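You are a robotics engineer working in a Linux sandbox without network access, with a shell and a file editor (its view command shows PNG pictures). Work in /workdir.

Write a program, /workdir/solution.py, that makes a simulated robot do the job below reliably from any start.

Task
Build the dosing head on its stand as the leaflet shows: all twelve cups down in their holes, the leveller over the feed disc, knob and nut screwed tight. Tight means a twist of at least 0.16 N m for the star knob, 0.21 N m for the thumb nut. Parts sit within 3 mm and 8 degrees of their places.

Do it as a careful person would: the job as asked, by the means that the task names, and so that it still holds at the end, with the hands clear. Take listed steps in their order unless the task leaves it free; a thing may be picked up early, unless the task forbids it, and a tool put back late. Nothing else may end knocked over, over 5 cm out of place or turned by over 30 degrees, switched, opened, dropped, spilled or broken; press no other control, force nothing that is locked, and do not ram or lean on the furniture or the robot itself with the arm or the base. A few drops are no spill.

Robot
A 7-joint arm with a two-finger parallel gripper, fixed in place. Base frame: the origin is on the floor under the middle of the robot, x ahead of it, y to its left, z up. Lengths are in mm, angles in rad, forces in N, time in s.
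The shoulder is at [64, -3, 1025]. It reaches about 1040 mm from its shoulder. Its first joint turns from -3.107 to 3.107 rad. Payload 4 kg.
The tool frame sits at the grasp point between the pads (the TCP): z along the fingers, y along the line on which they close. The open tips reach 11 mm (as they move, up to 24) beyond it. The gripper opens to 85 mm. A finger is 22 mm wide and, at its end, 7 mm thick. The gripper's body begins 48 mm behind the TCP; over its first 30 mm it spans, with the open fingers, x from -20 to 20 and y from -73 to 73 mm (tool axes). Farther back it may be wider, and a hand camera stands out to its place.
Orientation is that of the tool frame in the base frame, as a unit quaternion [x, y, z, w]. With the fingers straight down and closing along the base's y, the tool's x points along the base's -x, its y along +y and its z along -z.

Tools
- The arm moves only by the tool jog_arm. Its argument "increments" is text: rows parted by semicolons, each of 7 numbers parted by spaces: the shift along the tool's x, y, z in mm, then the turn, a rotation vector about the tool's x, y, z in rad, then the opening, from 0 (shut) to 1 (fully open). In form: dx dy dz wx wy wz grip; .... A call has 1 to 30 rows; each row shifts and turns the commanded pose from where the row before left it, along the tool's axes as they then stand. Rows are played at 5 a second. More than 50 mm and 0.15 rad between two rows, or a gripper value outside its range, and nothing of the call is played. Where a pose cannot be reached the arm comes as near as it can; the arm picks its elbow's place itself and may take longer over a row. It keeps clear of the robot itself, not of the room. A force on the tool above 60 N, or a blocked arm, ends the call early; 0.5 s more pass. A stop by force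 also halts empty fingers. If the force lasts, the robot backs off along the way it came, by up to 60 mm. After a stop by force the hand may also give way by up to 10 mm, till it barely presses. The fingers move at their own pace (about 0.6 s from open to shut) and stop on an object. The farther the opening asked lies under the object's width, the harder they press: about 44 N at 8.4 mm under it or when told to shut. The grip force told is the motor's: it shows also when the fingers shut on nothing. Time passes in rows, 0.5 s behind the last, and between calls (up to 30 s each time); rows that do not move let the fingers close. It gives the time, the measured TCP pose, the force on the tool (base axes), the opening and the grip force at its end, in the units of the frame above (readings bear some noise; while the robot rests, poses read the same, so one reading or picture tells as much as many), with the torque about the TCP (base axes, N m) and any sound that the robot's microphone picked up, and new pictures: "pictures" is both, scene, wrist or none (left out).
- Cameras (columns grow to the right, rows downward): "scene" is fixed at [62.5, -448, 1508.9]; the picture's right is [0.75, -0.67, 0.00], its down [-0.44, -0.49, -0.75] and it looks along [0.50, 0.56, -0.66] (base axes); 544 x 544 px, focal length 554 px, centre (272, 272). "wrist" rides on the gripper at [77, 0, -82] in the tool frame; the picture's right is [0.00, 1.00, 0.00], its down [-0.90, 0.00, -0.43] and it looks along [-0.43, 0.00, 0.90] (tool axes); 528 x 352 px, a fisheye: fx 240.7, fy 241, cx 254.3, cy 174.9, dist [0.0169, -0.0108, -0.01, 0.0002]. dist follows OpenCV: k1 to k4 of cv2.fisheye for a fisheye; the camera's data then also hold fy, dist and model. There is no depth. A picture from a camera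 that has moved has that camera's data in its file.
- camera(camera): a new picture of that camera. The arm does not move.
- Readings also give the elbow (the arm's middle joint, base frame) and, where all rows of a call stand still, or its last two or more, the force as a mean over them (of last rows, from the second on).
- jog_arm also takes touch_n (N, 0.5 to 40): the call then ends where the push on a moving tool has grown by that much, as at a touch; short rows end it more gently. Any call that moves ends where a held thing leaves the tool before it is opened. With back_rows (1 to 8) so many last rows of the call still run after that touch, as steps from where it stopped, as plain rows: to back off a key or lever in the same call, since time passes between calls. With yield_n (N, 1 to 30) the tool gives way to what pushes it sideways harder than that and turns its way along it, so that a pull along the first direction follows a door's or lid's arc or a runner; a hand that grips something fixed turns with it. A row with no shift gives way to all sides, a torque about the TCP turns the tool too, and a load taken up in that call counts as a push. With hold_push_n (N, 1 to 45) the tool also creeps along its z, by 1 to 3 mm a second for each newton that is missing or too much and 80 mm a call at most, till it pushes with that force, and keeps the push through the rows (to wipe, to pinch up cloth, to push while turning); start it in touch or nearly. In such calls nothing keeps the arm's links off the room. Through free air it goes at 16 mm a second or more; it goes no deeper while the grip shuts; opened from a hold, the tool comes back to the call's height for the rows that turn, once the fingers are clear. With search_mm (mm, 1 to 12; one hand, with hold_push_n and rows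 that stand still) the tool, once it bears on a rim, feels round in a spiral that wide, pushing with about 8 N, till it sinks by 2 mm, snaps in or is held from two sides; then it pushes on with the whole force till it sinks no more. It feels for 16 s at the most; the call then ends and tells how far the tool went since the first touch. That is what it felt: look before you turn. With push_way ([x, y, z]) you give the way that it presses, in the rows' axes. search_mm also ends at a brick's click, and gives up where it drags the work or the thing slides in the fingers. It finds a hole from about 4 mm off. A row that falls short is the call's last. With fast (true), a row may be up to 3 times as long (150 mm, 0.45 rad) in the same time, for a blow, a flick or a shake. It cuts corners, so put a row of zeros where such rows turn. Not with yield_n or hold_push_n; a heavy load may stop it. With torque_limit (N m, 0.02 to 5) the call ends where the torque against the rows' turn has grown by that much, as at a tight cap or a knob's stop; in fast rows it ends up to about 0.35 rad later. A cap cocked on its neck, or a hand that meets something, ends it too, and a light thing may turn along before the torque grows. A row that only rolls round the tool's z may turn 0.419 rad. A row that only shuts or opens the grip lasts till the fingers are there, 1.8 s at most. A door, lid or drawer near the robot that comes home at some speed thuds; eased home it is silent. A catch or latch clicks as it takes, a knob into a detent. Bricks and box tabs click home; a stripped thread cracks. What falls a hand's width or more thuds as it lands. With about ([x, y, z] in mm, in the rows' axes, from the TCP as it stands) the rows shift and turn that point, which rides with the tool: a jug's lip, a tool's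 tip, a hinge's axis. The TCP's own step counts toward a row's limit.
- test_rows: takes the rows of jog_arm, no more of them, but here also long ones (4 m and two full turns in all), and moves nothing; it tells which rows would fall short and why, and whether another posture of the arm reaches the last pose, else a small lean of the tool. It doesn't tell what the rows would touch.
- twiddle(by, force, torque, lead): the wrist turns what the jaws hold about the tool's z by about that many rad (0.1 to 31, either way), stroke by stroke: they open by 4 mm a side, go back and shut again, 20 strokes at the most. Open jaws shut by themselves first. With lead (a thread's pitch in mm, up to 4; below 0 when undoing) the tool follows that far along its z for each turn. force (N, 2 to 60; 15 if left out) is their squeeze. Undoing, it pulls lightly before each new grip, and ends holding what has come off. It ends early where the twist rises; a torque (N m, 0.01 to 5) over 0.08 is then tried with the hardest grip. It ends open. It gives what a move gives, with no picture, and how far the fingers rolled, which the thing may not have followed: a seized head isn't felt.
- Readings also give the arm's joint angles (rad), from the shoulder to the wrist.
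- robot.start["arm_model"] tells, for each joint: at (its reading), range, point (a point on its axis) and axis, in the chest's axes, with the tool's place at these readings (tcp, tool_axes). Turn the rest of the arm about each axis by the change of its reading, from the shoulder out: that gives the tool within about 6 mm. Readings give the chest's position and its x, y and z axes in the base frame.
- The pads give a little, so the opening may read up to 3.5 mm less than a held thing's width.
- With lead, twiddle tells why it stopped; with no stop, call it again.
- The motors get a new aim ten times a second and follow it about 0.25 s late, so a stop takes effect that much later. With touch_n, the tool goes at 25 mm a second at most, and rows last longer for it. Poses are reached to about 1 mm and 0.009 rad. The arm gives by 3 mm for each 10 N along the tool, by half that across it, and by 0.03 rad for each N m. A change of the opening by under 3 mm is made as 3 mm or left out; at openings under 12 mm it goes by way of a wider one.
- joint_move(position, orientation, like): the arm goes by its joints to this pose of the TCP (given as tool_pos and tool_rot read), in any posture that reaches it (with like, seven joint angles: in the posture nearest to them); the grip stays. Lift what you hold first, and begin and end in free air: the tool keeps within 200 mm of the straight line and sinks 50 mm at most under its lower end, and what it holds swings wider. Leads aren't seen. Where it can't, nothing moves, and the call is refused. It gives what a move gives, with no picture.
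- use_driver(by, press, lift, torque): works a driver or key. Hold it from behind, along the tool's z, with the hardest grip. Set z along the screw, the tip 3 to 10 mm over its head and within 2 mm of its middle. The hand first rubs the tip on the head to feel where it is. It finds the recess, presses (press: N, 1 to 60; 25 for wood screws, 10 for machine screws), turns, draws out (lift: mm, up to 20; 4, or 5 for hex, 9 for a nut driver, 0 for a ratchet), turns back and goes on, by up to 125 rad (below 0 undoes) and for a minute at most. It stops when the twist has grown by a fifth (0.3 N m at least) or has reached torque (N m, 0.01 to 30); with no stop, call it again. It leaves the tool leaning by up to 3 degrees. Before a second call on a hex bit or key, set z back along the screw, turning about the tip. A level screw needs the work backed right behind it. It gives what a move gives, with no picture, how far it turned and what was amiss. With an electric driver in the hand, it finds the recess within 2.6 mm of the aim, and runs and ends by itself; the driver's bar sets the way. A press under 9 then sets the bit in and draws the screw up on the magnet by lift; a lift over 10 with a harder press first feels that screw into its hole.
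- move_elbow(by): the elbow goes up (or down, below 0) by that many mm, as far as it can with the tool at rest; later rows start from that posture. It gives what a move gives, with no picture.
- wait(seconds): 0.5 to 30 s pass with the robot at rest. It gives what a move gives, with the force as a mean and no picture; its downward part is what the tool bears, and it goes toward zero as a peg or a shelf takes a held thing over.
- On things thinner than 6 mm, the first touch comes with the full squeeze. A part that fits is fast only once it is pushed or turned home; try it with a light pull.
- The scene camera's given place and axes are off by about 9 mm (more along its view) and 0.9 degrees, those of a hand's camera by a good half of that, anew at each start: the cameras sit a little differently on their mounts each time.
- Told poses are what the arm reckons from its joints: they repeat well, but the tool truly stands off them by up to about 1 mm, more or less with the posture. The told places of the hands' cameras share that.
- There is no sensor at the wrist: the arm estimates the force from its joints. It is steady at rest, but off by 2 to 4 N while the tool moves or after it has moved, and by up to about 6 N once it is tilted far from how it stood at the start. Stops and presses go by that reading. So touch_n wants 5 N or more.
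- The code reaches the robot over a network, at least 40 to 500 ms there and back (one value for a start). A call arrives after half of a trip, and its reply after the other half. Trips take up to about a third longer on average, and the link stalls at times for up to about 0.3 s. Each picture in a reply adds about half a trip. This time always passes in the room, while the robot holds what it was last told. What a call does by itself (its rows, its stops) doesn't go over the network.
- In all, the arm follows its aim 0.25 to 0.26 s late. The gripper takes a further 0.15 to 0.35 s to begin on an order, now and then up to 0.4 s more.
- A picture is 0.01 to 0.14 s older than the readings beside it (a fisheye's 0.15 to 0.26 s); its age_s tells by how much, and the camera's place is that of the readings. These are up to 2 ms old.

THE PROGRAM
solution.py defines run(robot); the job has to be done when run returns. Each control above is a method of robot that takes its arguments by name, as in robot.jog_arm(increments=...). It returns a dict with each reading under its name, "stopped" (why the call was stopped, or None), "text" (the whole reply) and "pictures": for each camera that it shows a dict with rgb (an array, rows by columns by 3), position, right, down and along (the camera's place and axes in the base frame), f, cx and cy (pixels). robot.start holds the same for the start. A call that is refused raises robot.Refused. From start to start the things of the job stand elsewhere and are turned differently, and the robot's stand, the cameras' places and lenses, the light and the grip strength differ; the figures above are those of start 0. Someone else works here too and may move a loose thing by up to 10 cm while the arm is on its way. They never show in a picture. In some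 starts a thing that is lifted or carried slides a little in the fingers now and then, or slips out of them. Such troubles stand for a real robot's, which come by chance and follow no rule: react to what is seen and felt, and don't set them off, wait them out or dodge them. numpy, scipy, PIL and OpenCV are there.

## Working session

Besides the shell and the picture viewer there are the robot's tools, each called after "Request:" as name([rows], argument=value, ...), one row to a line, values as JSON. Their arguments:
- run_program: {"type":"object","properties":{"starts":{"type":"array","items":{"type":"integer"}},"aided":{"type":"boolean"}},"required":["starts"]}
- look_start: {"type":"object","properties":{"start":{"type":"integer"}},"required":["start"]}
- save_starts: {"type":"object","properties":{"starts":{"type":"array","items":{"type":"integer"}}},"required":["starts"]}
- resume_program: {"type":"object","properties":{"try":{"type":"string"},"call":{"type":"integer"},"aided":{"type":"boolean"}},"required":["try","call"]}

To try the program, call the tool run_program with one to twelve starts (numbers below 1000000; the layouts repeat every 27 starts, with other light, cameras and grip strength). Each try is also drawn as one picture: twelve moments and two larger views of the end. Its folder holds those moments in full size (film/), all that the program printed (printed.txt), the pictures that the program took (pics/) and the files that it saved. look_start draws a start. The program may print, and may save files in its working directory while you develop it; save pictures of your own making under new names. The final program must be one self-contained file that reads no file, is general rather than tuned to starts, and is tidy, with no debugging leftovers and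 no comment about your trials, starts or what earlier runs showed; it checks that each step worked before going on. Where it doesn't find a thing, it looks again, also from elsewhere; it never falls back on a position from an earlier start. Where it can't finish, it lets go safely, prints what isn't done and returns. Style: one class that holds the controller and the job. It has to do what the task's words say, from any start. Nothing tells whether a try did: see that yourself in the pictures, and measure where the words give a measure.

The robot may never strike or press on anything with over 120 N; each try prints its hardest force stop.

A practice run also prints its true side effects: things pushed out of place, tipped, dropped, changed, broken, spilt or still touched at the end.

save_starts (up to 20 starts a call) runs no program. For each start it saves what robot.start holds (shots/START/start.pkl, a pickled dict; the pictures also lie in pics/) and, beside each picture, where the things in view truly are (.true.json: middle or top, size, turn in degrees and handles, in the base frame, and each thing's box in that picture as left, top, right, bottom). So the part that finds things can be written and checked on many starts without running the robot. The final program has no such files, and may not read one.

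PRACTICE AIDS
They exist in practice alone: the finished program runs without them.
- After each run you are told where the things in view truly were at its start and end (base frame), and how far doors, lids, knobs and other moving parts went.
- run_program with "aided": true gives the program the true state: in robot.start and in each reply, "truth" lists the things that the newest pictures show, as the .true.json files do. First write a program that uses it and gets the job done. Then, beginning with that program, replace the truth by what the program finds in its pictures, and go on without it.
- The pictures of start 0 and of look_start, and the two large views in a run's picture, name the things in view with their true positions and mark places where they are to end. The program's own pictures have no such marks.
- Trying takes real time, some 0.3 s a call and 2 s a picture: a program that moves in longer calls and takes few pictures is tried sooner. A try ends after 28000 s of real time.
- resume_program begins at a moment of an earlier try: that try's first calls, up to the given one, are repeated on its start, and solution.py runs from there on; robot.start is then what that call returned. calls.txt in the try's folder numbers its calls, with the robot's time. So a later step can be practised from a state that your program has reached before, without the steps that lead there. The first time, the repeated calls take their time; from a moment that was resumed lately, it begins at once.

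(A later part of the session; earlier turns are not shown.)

```bash
cd /workdir && sed -n 1,420p src/e_job.py
```

```text
# ---------------------------------------------------------------- the controller and the job

class DosingHeadJob:
    """Finds the parts with the wrist camera and fits them one by one. A setback raises RuntimeError."""

    MAP_REACH = 1200        # the height maps have a cell for each mm this far round the shoulder
    TRAVEL_HEIGHT = 136     # over the bench, clear of the stand
    CARRY_HEIGHT = 60       # over the bench, clear of any loose part
    FARTHEST = 990          # from the shoulder, for a thing to be taken
    TWIST = 0.45            # N m, for knob and nut
    THREAD_PITCH = 1.25
    SET_DOWN_DROP = 3.0     # how far over the bench a part may be let go
    SURE = 0.38             # the score at which the search for a fallen part ends
    LEANS = sorted(np.arange(-7, 12) / 10, key=abs)

    def __init__(self, robot):
        self.robot = robot
        self.reply = robot.start
        self.aim, self.doubt = tool_pose(robot.start), 1.0
        self.opening = FULL_OPENING
        joints = np.array(robot.start['arm_model']['point'])
        self.shoulder = np.array(robot.start['chest position']) + (joints[0, 0], joints[0, 1], joints[1, 2])
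        self.bench_middle = self.shoulder * (1, 1, 0) + (480, 150, BENCH)       # of what the sweeps cover
        self.mount, self.balance = np.eye(4), np.ones(3)
        self.work_area = circle(self.FARTHEST, 0, self.shoulder)[:, :2].astype(np.float32)     # until surveyed
        self.stand = self.leaflet = None
        self.loose, self.built = [], []
        self.held = None
        self.lost = []          # (part, where it was last, the kinds as which it may have come to rest)
        self.letdowns = []      # (place, tool pose) where a thing was not as expected, since the last part was fitted
        self.sightings, self.axes = [], []
        self.steps, self.given_up = list(STEPS), False

    # ------------------------------------------------------------ moving

    @property
    def tool(self):
        return tool_pose(self.reply)

    def take(self, reply, aim=None, way=0.0):
        """Keeps a reply, and weighs its pose against the commanded one, from which the next rows count."""
        self.reply = reply
        if aim is None or reply['stopped']:
            self.aim, self.doubt = self.tool, 1.0
            return
        doubt = self.doubt + 0.02 + (0.003 * way) ** 2
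        off = np.linalg.inv(aim) @ self.tool
        gain = doubt / (doubt + 0.15) if np.linalg.norm(off[:3, 3]) < 3 else 1.0
        self.aim = aim @ frame(gain * off[:3, 3], gain * Rotation.from_matrix(off[:3, :3]).as_rotvec())
        self.doubt = doubt * (1 - gain)

    def follow(self, path, still=0, pictures='none', **options):
        """Takes the tool through these poses in straight lines. Returns False if it was stopped."""
        poses = [self.aim]
        for goal in path:
            start = poses[-1]
            step = np.linalg.inv(start) @ goal
            shift, turn = step[:3, 3], Rotation.from_matrix(step[:3, :3]).as_rotvec()
            count = int(max(np.linalg.norm(shift) / 45, np.linalg.norm(turn) / 0.135)) + 1
            poses += [start @ frame(shift * i / count, turn * i / count) for i in range(1, count + 1)]
        poses += [poses[-1]] * still
        grip = self.opening / FULL_OPENING
        for first in range(0, len(poses) - 1, 30):
            part = poses[first:first + 31]
            steps = [np.linalg.inv(a) @ b for a, b in zip(part, part[1:])]
            rows = [[*s[:3, 3], *Rotation.from_matrix(s[:3, :3]).as_rotvec(), grip] for s in steps]
            text = '; '.join(' '.join(f'{value:.5f}' for value in row) for row in rows)
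            last = first + 31 >= len(poses)
            reply = self.robot.jog_arm(increments=text, pictures=pictures if last else 'none', **options)
            self.take(reply, part[-1], sum(np.linalg.norm(s[:3, 3]) for s in steps))
            self.check_grip()
            if reply['stopped']:
                return False
        return True

    def move(self, path, **options):
        """A move that has to arrive."""
        for rest, allowed in ((path, 3), (path[-1:], 8)):
            if not self.follow(rest, **options):
                break
            if np.linalg.norm(self.tool[:3, 3] - path[-1][:3, 3]) < allowed:
                return
        raise RuntimeError(f'the arm did not arrive ({self.reply["stopped"]})')

    def lower(self, goal, touch=7):
        """Goes down to the goal or to a touch. Returns how far above the goal the tool stays."""
        for _ in range(2):
            before = self.tool[2, 3]
            if self.follow([goal], touch_n=touch) or before - self.tool[2, 3] < 2 or self.tool[2, 3] - goal[2, 3] < 2.5:
                break
        return self.tool[2, 3] - goal[2, 3]

    def set_opening(self, opening, **options):
        self.opening = float(np.clip(opening, 0, FULL_OPENING))
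        self.follow([], still=3, **options)

    def check_grip(self):
        if self.held and self.reply['grip_width'] < self.held.grip.width - 8:
            part, width, self.held = self.held.kind.part, self.held.grip.width, None
            self.lost.append((part, self.tool[:3, 3], rests_of(part)))
            self.set_opening(width + 4)     # the fingers may have shut on the spindle or the post
            raise RuntimeError(f'the {part.name} slipped out of the fingers')

    def look(self):
        """A wrist picture. As it is older than its readings, the arm first comes to rest."""
        self.take(self.robot.wait(seconds=0.5), self.aim)
        self.check_grip()
        pictures = self.robot.camera(camera='wrist')['pictures']
        return make_view({**self.reply, 'pictures': pictures}, self.mount, self.balance)

    def cloud(self):
        """Points of the hand and of what it holds, in the tool frame."""
        if not self.held:
            return hand_cloud(max(self.opening, self.reply['grip_width']))
        body = np.vstack([body_points(self.held.kind) * (share, share, 1) for share in (1.0, 0.72, 0.45)])
        return np.vstack([hand_cloud(self.held.grip.width), apply(self.held.pose, body)])

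    @staticmethod
    def aloft(tools, cloud, height=TRAVEL_HEIGHT):
        """Tool poses raised until the whole cloud is that high over the bench."""
        tools = np.array(tools)
        lowest = (tools[..., 2, :3] @ cloud.T).min(-1) + tools[..., 2, 3]
        tools[..., 2, 3] += np.maximum(0, BENCH + height - lowest)
        return tools

    def rise(self, goal):
        if goal[2, 3] > self.aim[2, 3] + 3:
            self.move([goal])

    def route(self, ends, inward, easing):
        """Poses from one end to the other. Midway the wrist is drawn inward and the lean is eased."""
        wrists, tilts = wrist_of(ends) - self.shoulder, np.array([tilt_of(end) for end in ends])
        headings = np.array([heading_of(frame(turn=-tilt) @ end) for tilt, end in zip(tilts, ends)])
        untwisted = np.arctan2(wrists[:, 1], wrists[:, 0]) + (self.reply['joint angles'][6], 0.0)
        headings = untwisted + wrap(headings - untwisted)
        turning = np.hypot(headings[1] - headings[0], np.linalg.norm(tilts[1] - tilts[0]))
        count = int(max(np.linalg.norm(wrists[1] - wrists[0]) / 38, turning / 0.11)) + 1
        innermost = min(380, *np.linalg.norm(wrists[:, :2], axis=1))
        path = []
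        for share in np.arange(count + 1) / count:
            blend, middle = np.array([1 - share, share]), np.sin(np.pi * share)
            wrist = blend @ wrists
            radius = np.linalg.norm(wrist[:2])
            wrist[:2] *= max(innermost, radius - inward * middle) / radius
            tool = frame(turn=blend @ tilts * (1 - easing * middle)) @ attitude(blend @ headings, 0)
            path.append(shifted(tool, self.shoulder + wrist + HAND_LENGTH * tool[:3, 2]))
        return path

    def travel(self, goal):
        """Rises, and goes to the goal or to the pose over it, by a way that clears all that stands on the bench."""
        cloud, relief = self.cloud(), self.relief(12)
        height = self.CARRY_HEIGHT if self.held else self.TRAVEL_HEIGHT
        routes = []
        for inward, easing in grid((0, 50, 110, 190), (0, 0.6)):
            path = self.aloft(self.route(self.aloft([self.aim, goal], cloud, height), inward, easing), cloud, height)
            needed = path[:, 2, 3] + 18 - self.headroom(relief, path, cloud).min(-1)
            apart = abs(np.subtract.outer(range(len(path)), range(len(path))))
            lifts = np.maximum(0, (needed - 24 * np.maximum(0, apart - 1)).max(1) - path[:, 2, 3])
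            path[:, 2, 3] += lifts
            cost = strain(self.shoulder, path).mean() + lifts.mean() / 100 + inward / 100 + easing
            if self.held:
                cost += max(0, -min(self.depth_in_area(tool[:3, 3]) for tool in path)) / 10
            routes.append((cost, path))
        path = min(routes, key=lambda item: item[0])[1]
        self.rise(path[0])
        self.move(path[1:])

    def unwind(self):
        """Takes the arm, by its joints, into the posture with the elbow up and the wrist untwisted."""
        self.rise(self.aloft(self.aim, self.cloud()))
        for radius, height, turn in grid((420, 500), (360, 440), (0, 0.4, -0.4)):
            bearing = self.bearing(self.tool[:3, 3]) + turn
            position = self.shoulder * (1, 1, 0) + radius * unit(bearing) + UP * (BENCH + height)
            orientation = Rotation.from_matrix(attitude(bearing, 0)[:3, :3]).as_quat()
            try:
                self.take(self.robot.joint_move(position=position.tolist(), orientation=orientation.tolist(),
                                                like=[bearing, 0.3, 0.0, 1.4, 0.0, 1.4, 0.0]))
            except self.robot.Refused as refusal:
                log('refused', refusal)  #DEV
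                continue
            log('unwound', self.reply['tool_pos'], self.reply['joint angles'])  #DEV
            if abs(self.reply['joint angles'][2]) < 0.8:
                return
        raise RuntimeError('the arm could not be brought into its working posture')

    # ------------------------------------------------------------ the map of the bench

    def relief(self, margin, but=None, leaflet=True):
        """A height map of all that is known to stand on the bench, each thing widened by the margin."""
        heights = np.full((2 * self.MAP_REACH,) * 2, BENCH, np.float32)
        corner = self.shoulder[:2] - self.MAP_REACH

        def slab(pose, x0, x1, half_width, top):
            corners = [(x0 - margin, half_width + margin, 0), (x1 + margin, half_width + margin, 0)]
            corners = np.array(corners + [(x, -y, 0) for x, y, _ in corners[::-1]])
            cv2.fillConvexPoly(heights, np.round(apply(pose, corners)[:, :2] - corner).astype(np.int32), BENCH + top)

        things = [t for t in [self.stand] + self.built + self.loose if t and t is not but]
        columns = [column for thing in things for column in columns_of(thing)]
        if self.stand:
            slab(self.stand.pose, PLATE[1][0], *PLATE[0], 10)
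            columns += [(x, y, 0, 4.5, BENCH + 13) for x, y, _ in apply(self.stand.pose, np.array(SCREWS))]
        if but:
            columns += [c for c, own in zip(columns_of(but), but.kind.bulk) if own[3] < but.kind.height]
        for x, y, inner, outer, top in sorted(columns, key=lambda column: column[4]):
            centre = tuple(int(round(c)) for c in (x, y) - corner)
            radius, band = ((inner + outer) / 2, int(outer - inner + 2 * margin)) if inner else (outer + margin, -1)
            cv2.circle(heights, centre, int(round(radius)), float(top), band)
        if leaflet and self.leaflet is not None:
            for share in np.arange(0.03, 1.0, 0.03):
                slab(self.leaflet, (share - 0.03) * LEAFLET_DEPTH, LEAFLET_DEPTH + 60, LEAFLET_WIDTH / 2 + 8,
                     share * LEAFLET_HEIGHT)
        return heights

    def headroom(self, relief, tools, cloud):
        """For each tool pose, how far each point of the cloud is above the relief."""
        points = cloud @ np.swapaxes(tools[..., :3, :3], -1, -2) + tools[..., None, :3, 3]
        cells = np.clip(points[..., :2] - self.shoulder[:2] + self.MAP_REACH + 0.5, 0, len(relief) - 1).astype(int)
        return points[..., 2] - relief[cells[..., 1], cells[..., 0]]

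    def depth_in_area(self, point):
        """How far a point lies within the part of the bench on which the things were laid out."""
        return cv2.pointPolygonTest(self.work_area, (point[0], point[1]), True)

    def screened(self, view, things, widest=100):
        """The view less the leaflet and less these things, as far as they are not wider than this radius."""
        bodies = [drum(x, y, outer + 1.5, thing.pose[2, 3], top)
                  for thing in things for x, y, _, outer, top in columns_of(thing) if outer < widest]
        if self.leaflet is not None:
            for up, along in grid(range(8), range(12)):
                share, y = (grid((up, up + 1), (along, along + 1)) / (8, 12)).T
                bodies.append(apply(self.leaflet, np.stack(
                    [share * LEAFLET_DEPTH - 2, (y - 0.5) * (LEAFLET_WIDTH + 26), share * LEAFLET_HEIGHT], 1)))
        return without(view, bodies)

    def view_on(self, view, thing):
        """The view less all that is higher than the thing, and so may hide it."""
        level = thing.pose[2, 3] + thing.kind.height
        columns = [column for other in [self.stand] + self.built + self.loose for column in columns_of(other)]
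        return without(view, [drum(x, y, outer + 1, level, top) for x, y, _, outer, top in columns if top > level + 8])

    def update_map(self, views, middle, reach, cell=1.5):
        """Brings the list of loose things up to date within reach of a point."""
        plate = apply(self.stand.pose, polygon(PLATE, 10, 20.0)[:, :3])
        views = [without(self.screened(view, [self.stand] + self.built), [plate]) for view in views]
        wanted = [(kind, sum(step.kind is kind for step in self.steps)) for kind, _ in COUNTS]
        seen = detect(views, [w for w in wanted if w[1]], middle[:2] - reach, middle[:2] + reach, BENCH, cell)
        log('seen', [(t.kind.name, t.pose[:2, 3].round(1).tolist(), round(t.score, 2)) for t in seen])  #DEV
        for thing in [thing for thing in self.loose if thing.kind is thing.kind.part and on_bench(thing)]:
            same = [s for s in seen if s.kind is thing.kind and gap(s.pose, thing.pose) < 10]
            showing = [view for view in views if shows(view, thing)]
            if same:
                seen = [s for s in seen if s is not same[0]]
                if showing or gap(thing.pose, frame(middle)) < 10:
                    thing.pose, thing.score = same[0].pose, max(thing.score, same[0].score)
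            elif showing and abs(thing.pose[:2, 3] - middle[:2]).max() < reach:
                if max(locate(view, thing.kind, thing.pose)[1] for view in showing) < 0.45:
                    self.forget(thing)
        seen = [s for s in seen if s.score * self.credence(s) > LEAST_SCORE]
        self.loose += [s for s in seen if not any(overlap(s, thing) for thing in self.loose)]

    def learn_mount(self, views, things):
        """Refines the camera's mounting by what these views show of these things."""
        self.sightings += sight(views, things)
        if len(self.sightings) > 20:
            self.mount = refine_mount(self.sightings)
            for view in views:
                remount(view, self.mount)

    def forget(self, thing, rests=()):
        log('forget', thing.kind.name, thing.pose[:2, 3].round())  #DEV
        self.loose = [other for other in self.loose if other is not thing]
        self.lost.append((thing.kind.part, centre_of(thing), rests))
        self.letdowns.append((centre_of(thing), self.tool))

    def tried(self, thing):
        """The tool poses that came to nothing at the place of this thing."""
        return [tool for place, tool in self.letdowns if np.linalg.norm(centre_of(thing) - place) < 15]

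    def credence(self, thing):
        """How far a find is believed: not inside another thing or out of reach, and less where one came to nothing."""
        centre = centre_of(thing)
        columns = [column for other in self.loose + [self.stand] for column in columns_of(other) if column[3] < 40]
        inside = any(np.hypot(*centre[:2] - (x, y)) < outer + 6 and centre[2] < top for x, y, _, outer, top in columns)
        if inside or gap(frame(centre), frame(self.shoulder)) > self.FARTHEST:
            return 0.0
        return 0.75 ** len(self.tried(thing)) * (1 - 0.15 * (self.depth_in_area(centre) < -50))

    def suspects(self, views, rests, middle, reach):
        """The unknown things of these kinds that may rest within reach of a point: one a place, the likeliest first."""
        part, step, small = rests[0].part, self.steps[0], [self.stand] + self.loose
        large = [self.stand] + self.built + [thing for thing in self.loose if is_disc(thing.kind)]
        whole = [unexplained(view, large) for view in views]
        views = [self.screened(view, small, 40) for view in whole]
        coarse, fine = np.arange(-reach, reach + 1, 24), np.arange(-10.5, 11, 3)
        tiles = middle + grid(coarse, coarse, [0])[:, None] + grid(fine, fine, [0])
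        tiles[..., 2] -= self.headroom(self.relief(0, leaflet=False), np.eye(4), tiles)
        centres = np.median(tiles, axis=1)
        order = np.argsort(-liveliness(views, part, centres + 14 * UP))
        zones = np.where(centres[:, 2] > BENCH + 1, 2, [self.depth_in_area(centre) > -50 for centre in centres])
        order = order[np.linalg.norm((centres[order] - self.shoulder)[:, :2], axis=1) < self.FARTHEST]
        tiles = [tiles[i] for zone, count in enumerate((15, 25, 45)) for i in order[zones[order] == zone][:count]]
        things = resting(views, rests, tiles)
        for thing in things:
            thing.score *= self.credence(thing)
        shafts = [home[:3, 3] + grid([0], [0], range(step.entry - step.foot)) for home in self.homes(step)
                  if step.kind is part and gap(home, frame(middle)) < reach + 12]
        found = []
        for thing in sorted(things + resting(whole, [part], shafts), key=lambda thing: -thing.score):
            if all(np.linalg.norm(centre_of(thing) - centre_of(other)) > 30 for other in found):
                found.append(thing)
        log('suspects', reach, [(t.kind.name, t.pose[:3, 3].round().tolist(), round(float(t.score), 2), t.note) for t in found[:3]], found and truth_of(self, part, found[0].pose @ found[0].kind.body))  #DEV
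        return found

    def examine(self, rests, points, least):
        """Looks closely at point after point for a fallen part, and adds the best find to the map if it is this sure.

        A part that fell right into its place counts as fitted.
        """
        finds, step, turns = [], self.steps[0], np.array([0.0, 1.5, -1.5]) + 0.4 * np.sin(2.0 * len(self.letdowns))
        for point in points:
            views = [self.look_closely(point, turn) for turn in turns]
            finds += self.suspects(views, rests, point, 24)[:1]
            if finds and finds[-1].score > self.SURE:
                break
        thing = max(finds, key=lambda find: find.score, default=None)
        if thing is None or thing.score < least:
            return False
        homes = [home for home in self.homes(step) if np.linalg.norm((thing.pose - home)[:3, 3]) < 3]
        if thing.kind is step.kind and homes:
            self.tick_off(make_thing(step.kind, homes[0]))
            raise RuntimeError(f'the {step.kind.name} fell into its place')
        self.loose.append(make_thing(thing.kind, thing.pose))
        return True

    def search(self, views, rests, middle, reach):
        """Follows up what these views suggest of a fallen part."""
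        suspects = [thing for thing in self.suspects(views, rests, middle, reach)[:3] if thing.score > 0.15]
        self.examine(rests, [centre_of(thing) for thing in suspects], 0.23)

    def bearing(self, point):
        return np.arctan2(point[1] - self.shoulder[1], point[0] - self.shoulder[0])

    def eye_at(self, point, heading, lean):
        """The tool pose that puts the camera at this point."""
        camera = np.linalg.inv(tool_pose(self.robot.start)) @ frame(self.robot.start['pictures']['wrist']['position'])
        return shifted(attitude(heading, lean) @ frame(-camera[:3, 3]), point)

    def look_from(self, tool):
        self.travel(tool)
        return self.look()

    def sweep(self, shift=0.0):
        """Pictures of all the bench within reach, from two arcs round the robot."""
        self.opening = FULL_OPENING
        arcs = [(450, 320, 0.1, np.arange(1.2, -0.9, -0.4)), (690, 330, 0.4, np.arange(-0.65, 1.2, 0.35))]
        tools = [self.eye_at(self.shoulder * (1, 1, 0) + radius * unit(bearing) + UP * (BENCH + height), bearing, lean)
                 for radius, height, lean, bearings in arcs for bearing in bearings + shift]
        relief = self.relief(15)
        return [self.look_from(tool) for tool in tools if self.headroom(relief, tool, self.cloud()).min() > 10]

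    def find_stand(self):
        """Pictures of the bench, and the rough place of the stand. The camera's height is not yet well known."""
        views, middle = [], self.bench_middle[:2]
        for shift in (0.0, 0.18):
            views += self.sweep(shift)
            found = [item for height in (-30, -20, -10, 0, 10)
                     for item in candidates(views, BASE_DISC, middle - 700, middle + 700, BENCH + height, 1, cell=3.0)]
            score, rough = max(found, key=lambda item: item[0], default=(0, None))
            log('stand', [round(item[0], 2) for item in found])  #DEV
            if score > 0.35:
                return views, upright((*rough[:2, 3], BENCH))
        raise RuntimeError('the stand was not found')

    def survey(self):
        """Finds the stand, the leaflet and the parts, and measures the camera's mounting and colours on the way."""
        self.unwind()
        views, rough = self.find_stand()
        bearing = self.bearing(rough[:3, 3])
        near = []
        for turn, lean, aside, height in ((0, 0.44, 0, 270), (1.5, 0, 80, 260), (2.4, 0, 50, 260), (-1.5, 0, 80, 260)):
            point = rough[:3, 3] + aside * unit(bearing + turn) + UP * height
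            near.append(self.look_from(self.eye_at(point, bearing + turn, lean)))
        pose, self.mount = calibrate(near, [view for view in views if gap(view.camera, rough) < 350], rough)
        log('calibrated', pose[:3, 3], yaw_of(pose), self.mount[:3, 3], support(near, STAND, pose))  #DEV
        if support(near, STAND, pose)[0] < 0.4:
            raise RuntimeError('the stand could not be measured')
        self.stand, self.balance = make_thing(STAND, pose), white_balance(near, pose)
        views += near
        for view in views:
            view.balance = self.balance
            remount(view, self.mount)
        behind = pose[:2, 3] + 170 * unit(bearing)[:2]
        found = candidates(views, LEAFLET_FOOT, behind - 200, behind + 200, BENCH, 1, 3.0, (bearing - 1, bearing + 1))
        log('leaflet', [(s, p[:2, 3], np.degrees(yaw_of(p))) for s, p in found])  #DEV
        self.leaflet = found[0][1] if found and found[0][0] > 0.3 else None
        self.update_map(views, self.bench_middle, 700, cell=2.0)
        self.learn_mount(views, self.loose)
        self.stand.pose = fit(near, STAND, pose, upright_spread(STAND)[:5] + [0.01])
        log('mount', len(self.sightings), self.mount[:3, 3], self.stand.pose[:2, 3], self.balance)  #DEV
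        self.work_area = cv2.convexHull(np.array([t.pose[:2, 3] for t in self.loose + [self.stand]], np.float32))

    def vantage(self, point, turn=0.0, distance=280):
        """An easy tool pose from which the camera has this point well in view, clear of whatever may have fallen."""
        bearing, cloud = self.bearing(point), hand_cloud(FULL_OPENING)
        choices = grid(np.arange(-2.2, 2.3, 0.2), np.arange(0, 0.8, 0.1), (0, 0.18, 0.36, 0.54))
        ways = [(0.36 - 0.7 * lean) * unit(bearing + side) - back * unit(bearing) + UP for side, lean, back in choices]
        tools = np.array([self.eye_at(point + distance * way, bearing + side, lean)
                          for way, (side, lean, _) in zip(ways, choices)])
        lifts = np.maximum(0, self.CARRY_HEIGHT - self.headroom(self.relief(20), tools, cloud[::3]).min(-1))
        tools[:, 2, 3] += lifts
        costs = strain(self.shoulder, tools) + 2 * abs(choices[:, 0] - turn) + 9 * choices[:, 2] + lifts / 60
        return tools[costs.argmin()]

    def look_closely(self, point, turn):
        tool = self.vantage(point, turn, 130)
        self.travel(tool)
        self.lower(tool)
        return self.look()
```

```bash
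cd /workdir && sed -n 420,961p src/e_job.py
```

```text
        return self.look()

    def known(self, part):
        """The loose things that are taken for this part, the surest first, and how many of them are still needed."""
        things = sorted((thing for thing in self.loose if thing.kind.part is part), key=lambda thing: -thing.score)
        return things, sum(step.kind is part for step in self.steps)

    def short_of(self, part):
        things, needed = self.known(part)
        return len(things) < needed

    def seek(self, part, spot, rests):
        """Looks from side after side round the last place of a part that was moved or, given its rests, has fallen."""
        self.rise(self.aloft(self.aim, self.cloud()))
        self.opening = FULL_OPENING
        spot, views = np.array([*spot[:2], BENCH]), []
        if rests and self.examine(rests, [spot], self.SURE):
            return
        for turn in (0.0, 1.6, -1.6):
            if not rests and not self.short_of(part):
                return
            views.append(self.look_from(self.vantage(spot, turn)))
            if not rests:
                self.update_map(views, spot, 220)
        if rests or self.short_of(part):
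            self.search(views, rests or rests_of(part), spot, 264)
            self.update_map(views, spot, 220)

    def find(self, part):
        """The thing to take next as this part. Lost things are looked for first; if none is known, everywhere."""
        middle, stand = self.bench_middle, self.stand.pose[:3, 3]
        for shift in (0.0, 0.18, None):
            while self.lost:
                self.seek(*self.lost.pop())
            things, needed = self.known(part)
            if len(things) >= needed or (things and shift is None):
                return max(things[:needed], key=lambda thing: (
                    thing.kind is not part, not on_bench(thing), gap(thing.pose, frame(self.shoulder))))
            if shift is not None:
                views = self.sweep(shift)
                self.update_map(views, middle, 700, cell=2.0)
                if self.short_of(part):
                    views += [self.look_from(self.vantage(stand, turn + 2 * shift)) for turn in (0.0, 1.6, -1.6)]
                    self.search(views, rests_of(part), middle, 696)
        self.letdowns.clear()       # it may be at a place that was given up
        raise RuntimeError(f'no {part.name} was found')

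    # ------------------------------------------------------------ choosing how to hold

    def latest(self, kind):
        return [thing for thing in self.built if thing.kind is kind][-1]

    def homes(self, step):
        """The poses at which the step's part may end."""
        stand = self.stand.pose
        if step.place == 'spindle':
            yaw = yaw_of(stand)
            if step.kind is FEED_DISC:
                yaw += 0.7 * wrap(yaw_of(self.latest(CUP_DISC).pose) - yaw, TURN / 6)
            return [upright(stand[:3, 3] + UP * step.foot, yaw)]
        if step.place == 'post':
            post = stand @ frame((POST_OFFSET, 0, 0)) if step.kind is SLEEVE else self.latest(SLEEVE).pose
            return [upright((*post[:2, 3], BENCH + step.foot), yaw_of(stand))]
        centres = apply(self.latest(step.place).pose, HOLE_PITCH * unit(SIXTHS + TURN / 12))
        poses = [upright((x, y, BENCH + step.foot)) for x, y, _ in centres]
        return [p for p in poses if not any(t.kind is step.kind and gap(t.pose, p) < 15 for t in self.built)]

    def free_spots(self, thing, rest):
        """Points of the bench, in easy reach and with room around, at which a thing may be left as the kind rest."""
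        taken = self.relief(0, but=None if is_disc(thing.kind) and rest is thing.kind else thing) > BENCH + 1
        room = cv2.distanceTransform((~taken).astype(np.uint8), cv2.DIST_L2, 5) - extent_of(rest) - 5
        spots = []
        for radius, bearing in grid(range(380, 840, 10), np.arange(-0.9, 1.4, 0.015)):
            point = self.shoulder * (1, 1, 0) + radius * unit(bearing) + UP * BENCH
            column, row = (point[:2] - self.shoulder[:2] + self.MAP_REACH).astype(int)
            space = min(room[row, column], self.depth_in_area(point) + 15, 70)
            if space > 0:
                way = np.linalg.norm((point - thing.pose[:3, 3])[:2])
                spots.append((space - abs(radius - 540) / 8 - way / 25, point))
        chosen = []
        for _, spot in sorted(spots, key=lambda item: -item[0]):
            if len(chosen) < 8 and all(np.linalg.norm(spot - other) > 50 for other in chosen):
                chosen.append(spot)
        return chosen

    def handiest(self, thing, kind, poses):
        """Of the poses at which a thing may be left lying as this kind, those from which it is best stood up."""
        grip, reliefs = kind.grips[0], self.reliefs(thing)
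        hands = np.array([grasp(grip, heading, lean) for heading, lean in grid(grip.headings, self.LEANS)])
        goals = poses @ frame(middle_of(kind) - middle_of(kind.part)) @ np.linalg.inv(kind.body)
        puts = self.judge(goals, hands, grip.release, reliefs, self.SET_DOWN_DROP)[0].reshape(len(goals), -1).min(0)
        picks = self.judge(poses, hands, grip.opening, reliefs)[0].reshape(len(poses), -1)
        costs = (picks + puts).min(1, initial=100)
        return poses[costs < costs.min() + 6]

    def parking(self, thing, rest):
        """Poses that leave a thing on a free spot of the bench as the kind rest."""
        turns = np.arange(24) * TURN / 24 if thing.kind.period or rest.period else [0.0]
        spots = self.free_spots(thing, rest)[:4 if thing.kind is rest.part else None]
        poses = np.array([upright(spot, turn) @ frame(-middle_of(rest)) for spot in spots for turn in turns])
        if spots and rest.solids:
            poses = self.handiest(thing, rest, poses)
        return [pose @ rest.body @ np.linalg.inv(thing.kind.body) for pose in poses]

    def judge(self, poses, hands, opening, reliefs, drop=0.0):
        """For each pose of a part and each hand on it: the cost of going straight down, and how far short to stop."""
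        cloud, poses = hand_cloud(opening), np.array(poses)[:, None]
        lifted = poses.copy()
        lifted[..., 2, 3] = BENCH + self.TRAVEL_HEIGHT
        tools, raised = (poses @ hands).reshape(-1, 4, 4), (lifted @ hands).reshape(-1, 4, 4)
        costs = np.maximum(strain(self.shoulder, tools), strain(self.shoulder, raised))
        costs += 100 * ((abs(tools[:, 2, 1]) > 0.1) | (tools[:, 2, 2] > -0.4))     # fingers level, and pointing down
        short = np.full(len(tools), 100.0)
        easy = np.flatnonzero(costs < 100)
        short[easy] = np.maximum(0, 1.5 - self.headroom(reliefs[0], tools[easy], cloud).min(-1, initial=100))
        costs += 0.4 * short + 100 * (short > drop)
        easy = np.flatnonzero(costs < 100)
        sight = np.linspace((62, 0, -62), (15, 0, 12), 12)
        for relief in reliefs[1:]:
            room = self.headroom(relief, tools[easy], np.vstack([cloud] + [sight] * 4)) + short[easy, None]
            costs[easy] += np.minimum(np.clip(1 - room, 0, 8).sum(-1) / 30, 5)
        return costs, short

    def reliefs(self, but=None):
        return [self.relief(margin, but) for margin in (2.5, 6, 12)]

    def plan_grasp(self, thing, grips, goals, drop=0.0, leans=LEANS):
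        """The best grip and tool pose (in the part's frame) that suit both the part's place and one of the goals."""
        kind, reliefs, tried = thing.kind, self.reliefs(thing), self.tried(thing)
        best, plan = 100.0, None
        for (rank, grip), lean in itertools.product(enumerate(grips), leans):
            cost = 2.0 * (lean != 0) + 2.0 * abs(lean) + 4.0 * (lean < 0) + 8 * rank
            if cost > best:
                continue
            headings = np.array(grip.headings or np.arange(48) * TURN / 48)
            hands = np.array([grasp(grip, heading, lean) for heading in headings])
            picks = self.judge([thing.pose], hands, grip.opening, self.reliefs() if grip.askew else reliefs)[0]
            picks += 15 * sum(abs(thing.pose @ hands - tool)[:, :3, :3].max((1, 2)) < 0.35 for tool in tried)
            if cost + picks.min() > best:
                continue
            puts = self.judge(goals, hands, grip.release, reliefs, drop)[0].reshape(len(goals), -1)
            skews = wrap(headings, np.pi) * grip.askew
            alike = abs(wrap((headings - skews)[:, None] - headings, kind.period)) < 0.01 if kind.period else True
            costs = cost + picks + 12 * skews ** 2 + np.where(alike, puts.min(0), np.inf).min(-1)
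            if costs.min() < best:
                best, plan = costs.min(), SimpleNamespace(grip=grip, hand=hands[costs.argmin()])
        log('plan', kind.name, round(best, 1), plan and (round(float(plan.hand[2, 0]), 2), plan.grip.width, plan.grip.tips))  #DEV
        return plan

    def plan_release(self, goals, drop=0.0):
        """The best goal for the held part, turned as suits the hand, and how far above it to let go."""
        if not goals:
            raise RuntimeError(f'there is no room for the {self.held.kind.name}')
        turns = np.arange(0, TURN - 0.01, self.held.kind.period or TURN / 48)
        poses = np.array([goal @ upright((0, 0, 0), turn) for goal in goals for turn in turns])
        hand = np.linalg.inv(self.held.pose)
        costs, short = self.judge(poses, hand, self.held.grip.release, self.reliefs(), drop + 2)
        best = costs.argmin()
        log('release', poses[best][:3, 3].round(1), round(costs[best], 1), round(short[best], 1))  #DEV
        if costs[best] >= 100:
            raise RuntimeError(f'the {self.held.kind.name} cannot be put down as it is held')
        return poses[best], short[best]

    # ------------------------------------------------------------ taking and putting

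    def approach(self, thing, plan):
        """Brings the open fingers over a thing. Returns False if it, or what stands round it, is not as expected."""
        kind, before = thing.kind, thing.pose
        self.opening = plan.grip.opening
        view = self.look_from(before @ plan.hand)
        self.update_map([view], before[:3, 3], 150)
        if not any(other is thing for other in self.loose) or any(self.short_of(part) for part, _, _ in self.lost):
            return False
        turn = yaw_of(thing.pose) - yaw_of(before)
        thing.pose = upright(thing.pose[:3, 3], yaw_of(before) + (wrap(turn, kind.period) if kind.period else 0))
        if self.judge([thing.pose], plan.hand, self.opening, [self.relief(1.5, thing)])[0][0] >= 100:
            return False
        if self.lower(shifted(thing.pose @ plan.hand, UP * (kind.height - plan.grip.tips + 14))) > 3:
            self.forget(thing, rests_of(kind.part))
            raise RuntimeError(f'the hand met something above the {kind.name}')
        close = self.view_on(self.look(), thing)
        if sample(close.clear, project(close, apply(thing.pose, kind.patch))).mean() < 0.4:     # too hidden to tell
            log('hidden')  #DEV
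            return True
        thing.pose, sure = locate(close, kind, thing.pose)
        log('sure', kind.name, round(sure, 2))  #DEV
        if sure < (0.3 if kind is kind.part else 0.2):
            self.forget(thing, () if kind is kind.part else rests_of(kind.part))
            return False
        self.learn_mount([view, close], [thing])
        thing.pose = locate(close, kind, thing.pose)[0]
        return True

    def pick(self, thing, plan):
        """Grips a thing. Returns False if it is not there as expected."""
        if not self.approach(thing, plan):
            return False
        kind, rests, tool = thing.kind, rests_of(thing.kind.part), thing.pose @ plan.hand
        self.move([shifted(tool, UP * (self.aim[2, 3] - tool[2, 3] - 4))])
        if self.lower(tool) > 3.5:
            self.forget(thing, rests)
            raise RuntimeError(f'the fingers met something beside the {kind.name}')
        self.set_opening(0, pictures='wrist')
        width = self.reply['grip_width']
        if not -4.8 < width - plan.grip.width < (FULL_OPENING if plan.grip.rough else 4.8):
            self.set_opening(plan.grip.opening)
            on_end = [rest for rest in rests if not rest.solids and not rest.slant]
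            flipped = any(abs(width - rest.grips[0].width) < 2.5 for rest in on_end)
            self.forget(thing, [rest for rest in rests if rest is not kind or rest.solids or not flipped])
            return False
        self.loose = [other for other in self.loose if other is not thing]
        self.held = SimpleNamespace(kind=kind, grip=plan.grip, pose=self.measure_grasp(thing, plan.grip))
        return True

    def measure_grasp(self, thing, grip):
        """The pose in the tool frame of a thing just gripped. It is midway between the pads."""
        view, kind = self.view_on(make_view(self.reply, self.mount, self.balance), thing), thing.kind
        to_tool = np.linalg.inv(view.tool)

        def centred(pose):
            return shifted(pose, -view.tool[:3, 1] * apply(to_tool @ pose, np.array([grip.x, 0, grip.tips]))[1])

        pose = centred(thing.pose)
        if grip.askew:
            pose = pose @ upright((grip.x, 0, 0), wrap(heading_of(view.tool) - yaw_of(pose), np.pi))
            tries = grid(np.arange(-25, 25.1) - grip.x, np.arange(-0.4, 0.41, 0.04))
            pose = best_of([view], kind, [pose @ upright((x, 0, 0), turn) for x, turn in tries])
        pose = fit([view], kind, pose, upright_spread(kind, 0.6))
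        log('grasp', *[apply(to_tool @ p, np.array([grip.x, 0, grip.tips])) for p in (thing.pose, pose)], support([view], kind, pose), self.reply['grip_width'])  #DEV
        return to_tool @ (pose if grip.askew else centred(pose))

    def check_hold(self, view):
        """Measures the held part afresh, as it may slide in the fingers. Returns whether it has moved much."""
        kind, pose = self.held.kind, view.tool @ self.held.pose
        slides = np.arange(-14, 4.1, 0.5)
        scores = support([view], kind, [shifted(pose, UP * slide) for slide in slides]) - 0.01 * abs(slides)
        slid = shifted(pose, UP * slides[scores.argmax()])
        slid = fit([view], kind, slid, [0.1, 0.1, 0.7, 0, 0, 0.01 * bool(kind.period)])
        pivot = view.tool @ frame((0, 0, fingertip(self.held.grip.width) - 6))
        tilted = [pivot @ frame(turn=(0, tilt, 0)) @ np.linalg.inv(pivot) @ pose for tilt in 0.06 * np.arange(-5, 6)]
        shifts = grid(np.arange(-4, 4.1), np.arange(-12, 3.1)) @ [unit(heading_of(view.tool)), UP]
        moved = best_of([view], kind, [shifted(start, shift) for start in tilted for shift in shifts])
        moved = fit([view], kind, moved, [1, 1, 1, 0.03, 0.03, 0.03 * bool(kind.period)])
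        plain, free = support([view], kind, slid)[0], support([view], kind, moved)[0]
        dislodged = free > plain + 0.25 and abs(apply(moved - slid, body_points(kind))).max() > 2.5
        log('hold', support([view], kind, pose).round(2), round(plain, 2), (slid - pose)[:3, 3], round(free, 2), (moved - pose)[:3, 3], moved[:2, 2], truth_of(self, kind, slid), round(heading_of(view.tool), 2), 'MOVED' * int(dislodged))  #DEV
        self.held.pose = np.linalg.inv(view.tool) @ (moved if dislodged else slid)
        return dislodged or abs(slid - pose)[2, 3] > 4

    def tool_for(self, pose, above=0.0):
        """The tool pose that has the held part at this pose, or that far above it."""
        return shifted(pose, UP * above) @ np.linalg.inv(self.held.pose)

    def let_go(self):
        width, self.held = self.reply['grip_width'], None
        self.set_opening(width + 9)

    def set_down(self, rest=None, trusted=True):
        """Puts the held part on a free spot of the bench: as it was taken, or tipped into the kind rest.

        Unless it stands upright and is trusted to, it is looked at afresh before it is taken again.
        """
        kind, trusted = self.held.kind, trusted and not self.held.grip.rough
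        thing = make_thing(kind, self.tool @ self.held.pose)
        thing.pose, above = self.plan_release(self.parking(thing, rest or kind), self.SET_DOWN_DROP)
        self.travel(self.tool_for(thing.pose))
        if self.check_hold(self.look()):
            self.travel(self.tool_for(thing.pose))
        if self.lower(self.tool_for(thing.pose, above - 1), touch=6) > 11:
            raise RuntimeError(f'the {kind.name} met something above the bench')
        self.let_go()
        if kind is kind.part and not rest and trusted:
            self.loose.append(thing)
        else:
            self.lost.append((kind.part, centre_of(thing), rests_of(kind.part)))

    def shift(self, thing, rest=None):
        """Takes a thing and sets it down in easy reach. Returns False if there is no way to hold it for that."""
        goals = self.parking(thing, rest or thing.kind)
        grips = thing.kind.grips + ([] if rest else rough_grips(thing.kind))
        plan = goals and self.plan_grasp(thing, grips, goals, self.SET_DOWN_DROP)
        if plan and self.pick(thing, plan):
            self.set_down(rest)
        return bool(plan)

    def stand_up(self, thing):
        """Tips a fallen part back towards upright. Returns False if there is no way to hold it for that."""
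        if self.shift(thing, thing.kind.righted):
            return True
        if len(thing.kind.solids) != 1:
            return False
        thing.pose = thing.pose @ upright((0, 0, 0), np.pi)     # a plain ring may stand on either end
        return self.shift(thing, thing.kind.righted)

    def make_room(self, thing):
        """Shifts a thing or else the nearest of its neighbours. Returns False if none of them can be held."""
        others = [other for other in self.loose if other is not thing]
        others.sort(key=lambda other: gap(other.pose, thing.pose) - other.kind.radius / 2)
        near = [other for other in others if gap(other.pose, thing.pose) - other.kind.radius < 90]
        return any(self.shift(one) for one in [thing] + near)

    def acquire(self, step):
        """Gets the step's part into the hand, held so that it can be fitted.

        A fallen part is first stood up, an awkward one is set down nearer, and a crowded one is given room.
        """
        for _ in range(14):
            thing = self.find(step.kind)
            if thing.kind is not step.kind:
                if self.stand_up(thing):
                    continue
            elif on_bench(thing):
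                leans = [0.0] if step.plumb else self.LEANS
                plan = self.plan_grasp(thing, step.kind.grips, self.homes(step), step.drop, leans)
                if plan and self.pick(thing, plan):
                    return
                if plan:
                    continue
            if not self.make_room(thing):
                self.forget(thing, rests_of(step.kind))
                raise RuntimeError(f'the {thing.kind.name} cannot be gripped where it is')
        raise RuntimeError(f'the {step.kind.name} could not be taken')

    # ------------------------------------------------------------ fitting

    def measure_disc(self, view, kind):
        """Fits a disc on the spindle, with its cups, to a picture. This also tells the spindle's axis."""
        disc, model = self.latest(kind), top_of(kind)
        cups = [t for t in self.built if t.kind is (WIDE_CUP if kind is CUP_DISC else NARROW_CUP)]
        for cup in cups:
            centre = (np.linalg.inv(disc.pose) @ cup.pose)[:3, 3]
            free = np.linalg.norm(model.edges[:, :2] - centre[:2], axis=1) > cup.kind.radius + 1
            model.edges = np.vstack([model.edges[free], top_of(cup.kind).edges + (*centre, 0, 0, 0)])
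        if self.held:
            view = without(view, [apply(view.tool @ self.held.pose, 1.05 * body_points(self.held.kind))])
        pose = fit([view], model, disc.pose, [1, 1, 0, 0, 0, 0.03], (4, 2.5, 1.5, 1.5))
        log('disc', pose[:2, 3], np.degrees(yaw_of(pose)).round(1), support([view], model, pose))  #DEV
        if support([view], model, pose)[0] > 0.45:
            for thing in cups:
                thing.pose = pose @ np.linalg.inv(disc.pose) @ thing.pose
            disc.pose = pose
            self.axes.append(pose[:2, 3])
            self.stand.pose[:2, 3] = np.mean(self.axes, axis=0)

    def line_up(self, step):
        """Carries the held part to just over its place. Returns its pose when home, and how far above to let go."""
        ahead = step.entry - step.foot
        for _ in range(3):
            home, above = self.plan_release(self.homes(step), step.drop)
            self.travel(self.tool_for(home))
            self.lower(self.tool_for(home, ahead + 12))
            view = self.look()
            if not self.check_hold(view):
                break
            if step.plumb:
                raise RuntimeError(f'the {step.kind.name} has shifted in the fingers')
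        if is_cup(step.kind):
            self.measure_disc(view, step.place)
            home = upright(min(self.homes(step), key=lambda hole: gap(hole, home))[:3, 3], yaw_of(home))
        for height in (6, 3.5):
            self.move([self.tool_for(home, ahead + height)])
        log('entry', (self.tool @ self.held.pose - home)[:3, 3])  #DEV
        return home, above

    def height_over(self, pose):
        return (self.tool @ self.held.pose - pose)[2, 3]

    def feel_in(self, step, home, above):
        """Gets a part that bears on a rim to go in, by small shifts and turns. Returns the pose at which it did."""
        stuck = self.tool[2, 3]
        if lean_of(self.tool) < 0.06 and not is_disc(step.kind) and not is_cup(step.kind):
            self.follow([], still=3, hold_push_n=9, search_mm=4)
            shift = (self.tool @ self.held.pose - home)[:3, 3] * (1, 1, 0)
            log('search', shift, self.height_over(home), self.reply['stopped'])  #DEV
            if self.tool[2, 3] < stuck - 3:
                return shifted(home, shift * min(1, 1.5 / np.linalg.norm(shift)))
        self.move([shifted(self.aim, UP * 3)])
        self.check_hold(self.look())
        height = self.height_over(home)
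        turns = [(0, 0, turn) for turn in (0.03, -0.03, 0.06, -0.06) if is_disc(step.kind) or step.kind is LEVELLER]
        rings = ((1.3, 6),) if is_cup(step.kind) else ((1.1, 6), (2.2, 10), (3.3, 14))
        shifts = [radius * unit(angle) for radius, count in rings for angle in np.arange(count) * TURN / count]
        for x, y, turn in [(0, 0, 0)] + turns + shifts:
            offered = upright(home[:3, 3] + (x, y, 0), yaw_of(home) + turn)
            start = self.tool_for(offered, height)
            self.move([shifted(self.aim, UP * (start - self.aim)[2, 3]), start])
            self.follow([self.tool_for(offered, max(height - 9, above))], touch_n=7)
            if self.height_over(home) < max(height - 6.5, self.deep_enough(step, above)):
                log('probe', round(x, 1), round(y, 1), turn)  #DEV
                return offered
        raise RuntimeError(f'the {step.kind.name} does not go in')

    @staticmethod
    def deep_enough(step, above):
        """The height over its home under which a part has gone in as far as it can be brought."""
        return max(above + 3, step.inside)

    def insert(self, step):
        """Carries the held part to its place and lowers it in. Returns its pose when home."""
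        home, above = self.line_up(step)
        pose = home
        for _ in range(4):
            self.lower(self.tool_for(pose, above))
            if self.deep_enough(step, above) < self.height_over(home) < step.entry - step.foot - 4:
                self.lower(self.tool_for(pose, above), touch=13)
            log('lowered', round(self.height_over(home), 1), round(above, 1))  #DEV
            if self.height_over(home) < self.deep_enough(step, above):
                return home
            pose = self.feel_in(step, pose, above)
        raise RuntimeError(f'the {step.kind.name} does not go home')

    def tighten(self):
        """Screws the held part down until the twist rises, and once more to be sure. Returns whether it did."""
        self.held, stops = None, 0
        for _ in range(10):
            self.take(self.robot.twiddle(by=25, force=15, torque=self.TWIST, lead=self.THREAD_PITCH))
            self.opening = min(self.reply['grip_width'], FULL_OPENING)
            stops = stops + 1 if 'twist' in (self.reply['stopped'] or '') else 0
            log('twiddle', self.reply['tool_pos'], self.reply.get('fingers rolled'), self.reply['stopped'])  #DEV
            if stops == 2 or 'nothing' in (self.reply['stopped'] or ''):
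                break
        return stops == 2

    @staticmethod
    def standing_proud(view, thing):
        """How far a fitted part is above its place, going by its top face; None if it does not show."""
        kind = thing.kind
        turns = np.arange(0, kind.period, 0.1) if kind is KNOB else [0]
        moves = grid((-1, 0, 1), (-1, 0, 1), np.arange(-3, 30.1), turns)
        poses = [shifted(thing.pose @ upright((0, 0, 0), move[3]), move[:3]) for move in moves]
        scores = support([view], top_of(kind), poses) - 0.03 * abs(moves[:, :2]).sum(1)
        best, seated = scores.argmax(), scores[moves[:, 2] <= 3].max()
        log('proud', moves[best], scores[best].round(2), seated.round(2))  #DEV
        if scores[best] < 0.3:
            return None
        return 0.0 if seated > scores[best] - 0.12 else moves[best, 2]

    def inspect(self, thing):
        """Lifts the open fingers off a part just put in. Returns a view of it, and how far it stands proud."""
        tips = self.aim[2, 3] - fingertip(0) * np.cos(lean_of(self.aim))
        self.move([shifted(self.aim, UP * max(thing.pose[2, 3] + thing.kind.height + 21 - tips, 10))])
        view = self.look()
        proud = self.standing_proud(view, thing)
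        if proud is None:
            self.opening = FULL_OPENING
            foot = thing.pose[:3, 3] * (1, 1, 0) + UP * BENCH
            proud = self.standing_proud(self.look_from(self.vantage(foot)), thing)
        if proud is None:
            self.lost.append((thing.kind, thing.pose[:3, 3], rests_of(thing.kind)))
            raise RuntimeError(f'the {thing.kind.name} is not in its place')
        return view, proud

    def screw_down(self, thing):
        """Tightens the held knob or nut, and takes hold again if it is not tight and down. Returns whether it is."""
        seated = self.tool_for(thing.pose)
        for again in (True, False):
            tight, proud = self.tighten(), self.inspect(thing)[1]
            if tight and not proud:
                return True
            if again:
                self.opening = 2 * thing.kind.radius + 14
                self.travel(seated)
                self.lower(shifted(seated, UP * proud))
        return False

    def release(self, thing):
        """Lets go of a part that is only put in, sees that it is down, and measures it for the parts that follow."""
        self.let_go()
        view, proud = self.inspect(thing)
        if proud:
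            self.loose.append(make_thing(thing.kind, shifted(thing.pose, UP * proud)))
            raise RuntimeError(f'the {thing.kind.name} stands {proud:.0f} mm proud')
        self.tick_off(thing)
        if is_disc(thing.kind):
            self.measure_disc(view, thing.kind)
        if thing.kind is SLEEVE:
            thing.pose = locate(view, top_of(SLEEVE), thing.pose)[0]

    def tick_off(self, thing):
        self.built.append(thing)
        self.steps.pop(0)
        self.letdowns.clear()

    def install(self):
        """Fits the next part and sees that it is home."""
        step = self.steps[0]
        self.acquire(step)
        thing = make_thing(step.kind, self.insert(step))
        if step.kind is not KNOB and step.kind is not NUT:
            self.release(thing)
        elif self.screw_down(thing):
            self.tick_off(thing)
        else:
            print(f'The {step.kind.name} does not come tight.')
            self.built.append(thing)
            self.given_up = True

    # ------------------------------------------------------------ the whole job

    def attempt(self, *actions):
        """Does the actions in turn. Returns False at a setback."""
        try:
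            for action in actions:
                action()
        except (RuntimeError, ValueError, cv2.error, self.robot.Refused) as setback:
            print(f'Setback: {setback}.')
            log('SETBACK', setback, '' if isinstance(setback, RuntimeError) else __import__('traceback').format_exc())  #DEV
            return False
        return True

    def persist(self, action, tries):
        """Does an action, and after a setback does it again, each time beginning with empty fingers."""
        return any(self.attempt(self.empty_hand, action) for _ in range(tries))

    def empty_hand(self):
        if self.held:
            self.set_down(trusted=False)

    def leave_here(self):
        """Lowers the held part on to whatever is under it and lets go."""
        self.lower(shifted(self.aim, -UP * 300))
        self.let_go()

    def stand_clear(self):
        """Goes up and back from the work."""
        bearing = self.bearing(self.tool[:3, 3])
        self.travel(self.eye_at(self.shoulder * (1, 1, 0) + 450 * unit(bearing) + UP * (BENCH + 350), bearing, 0.0))

    def work(self):
        going = self.persist(self.survey, 2)
        while going and self.steps and not self.given_up:
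            log('STEP', self.steps[0].kind.name, self.reply['clock'])  #DEV
            going = self.persist(self.install, 7)
        if not self.persist(self.stand_clear, 2) and self.held:
            self.attempt(self.leave_here)
            self.attempt(self.stand_clear)
        undone = ', '.join(step.kind.name for step in self.steps)
        print(f'Not fitted: {undone}.' if undone else 'The dosing head is built.')


def run(robot):
    DosingHeadJob(robot).work()
```

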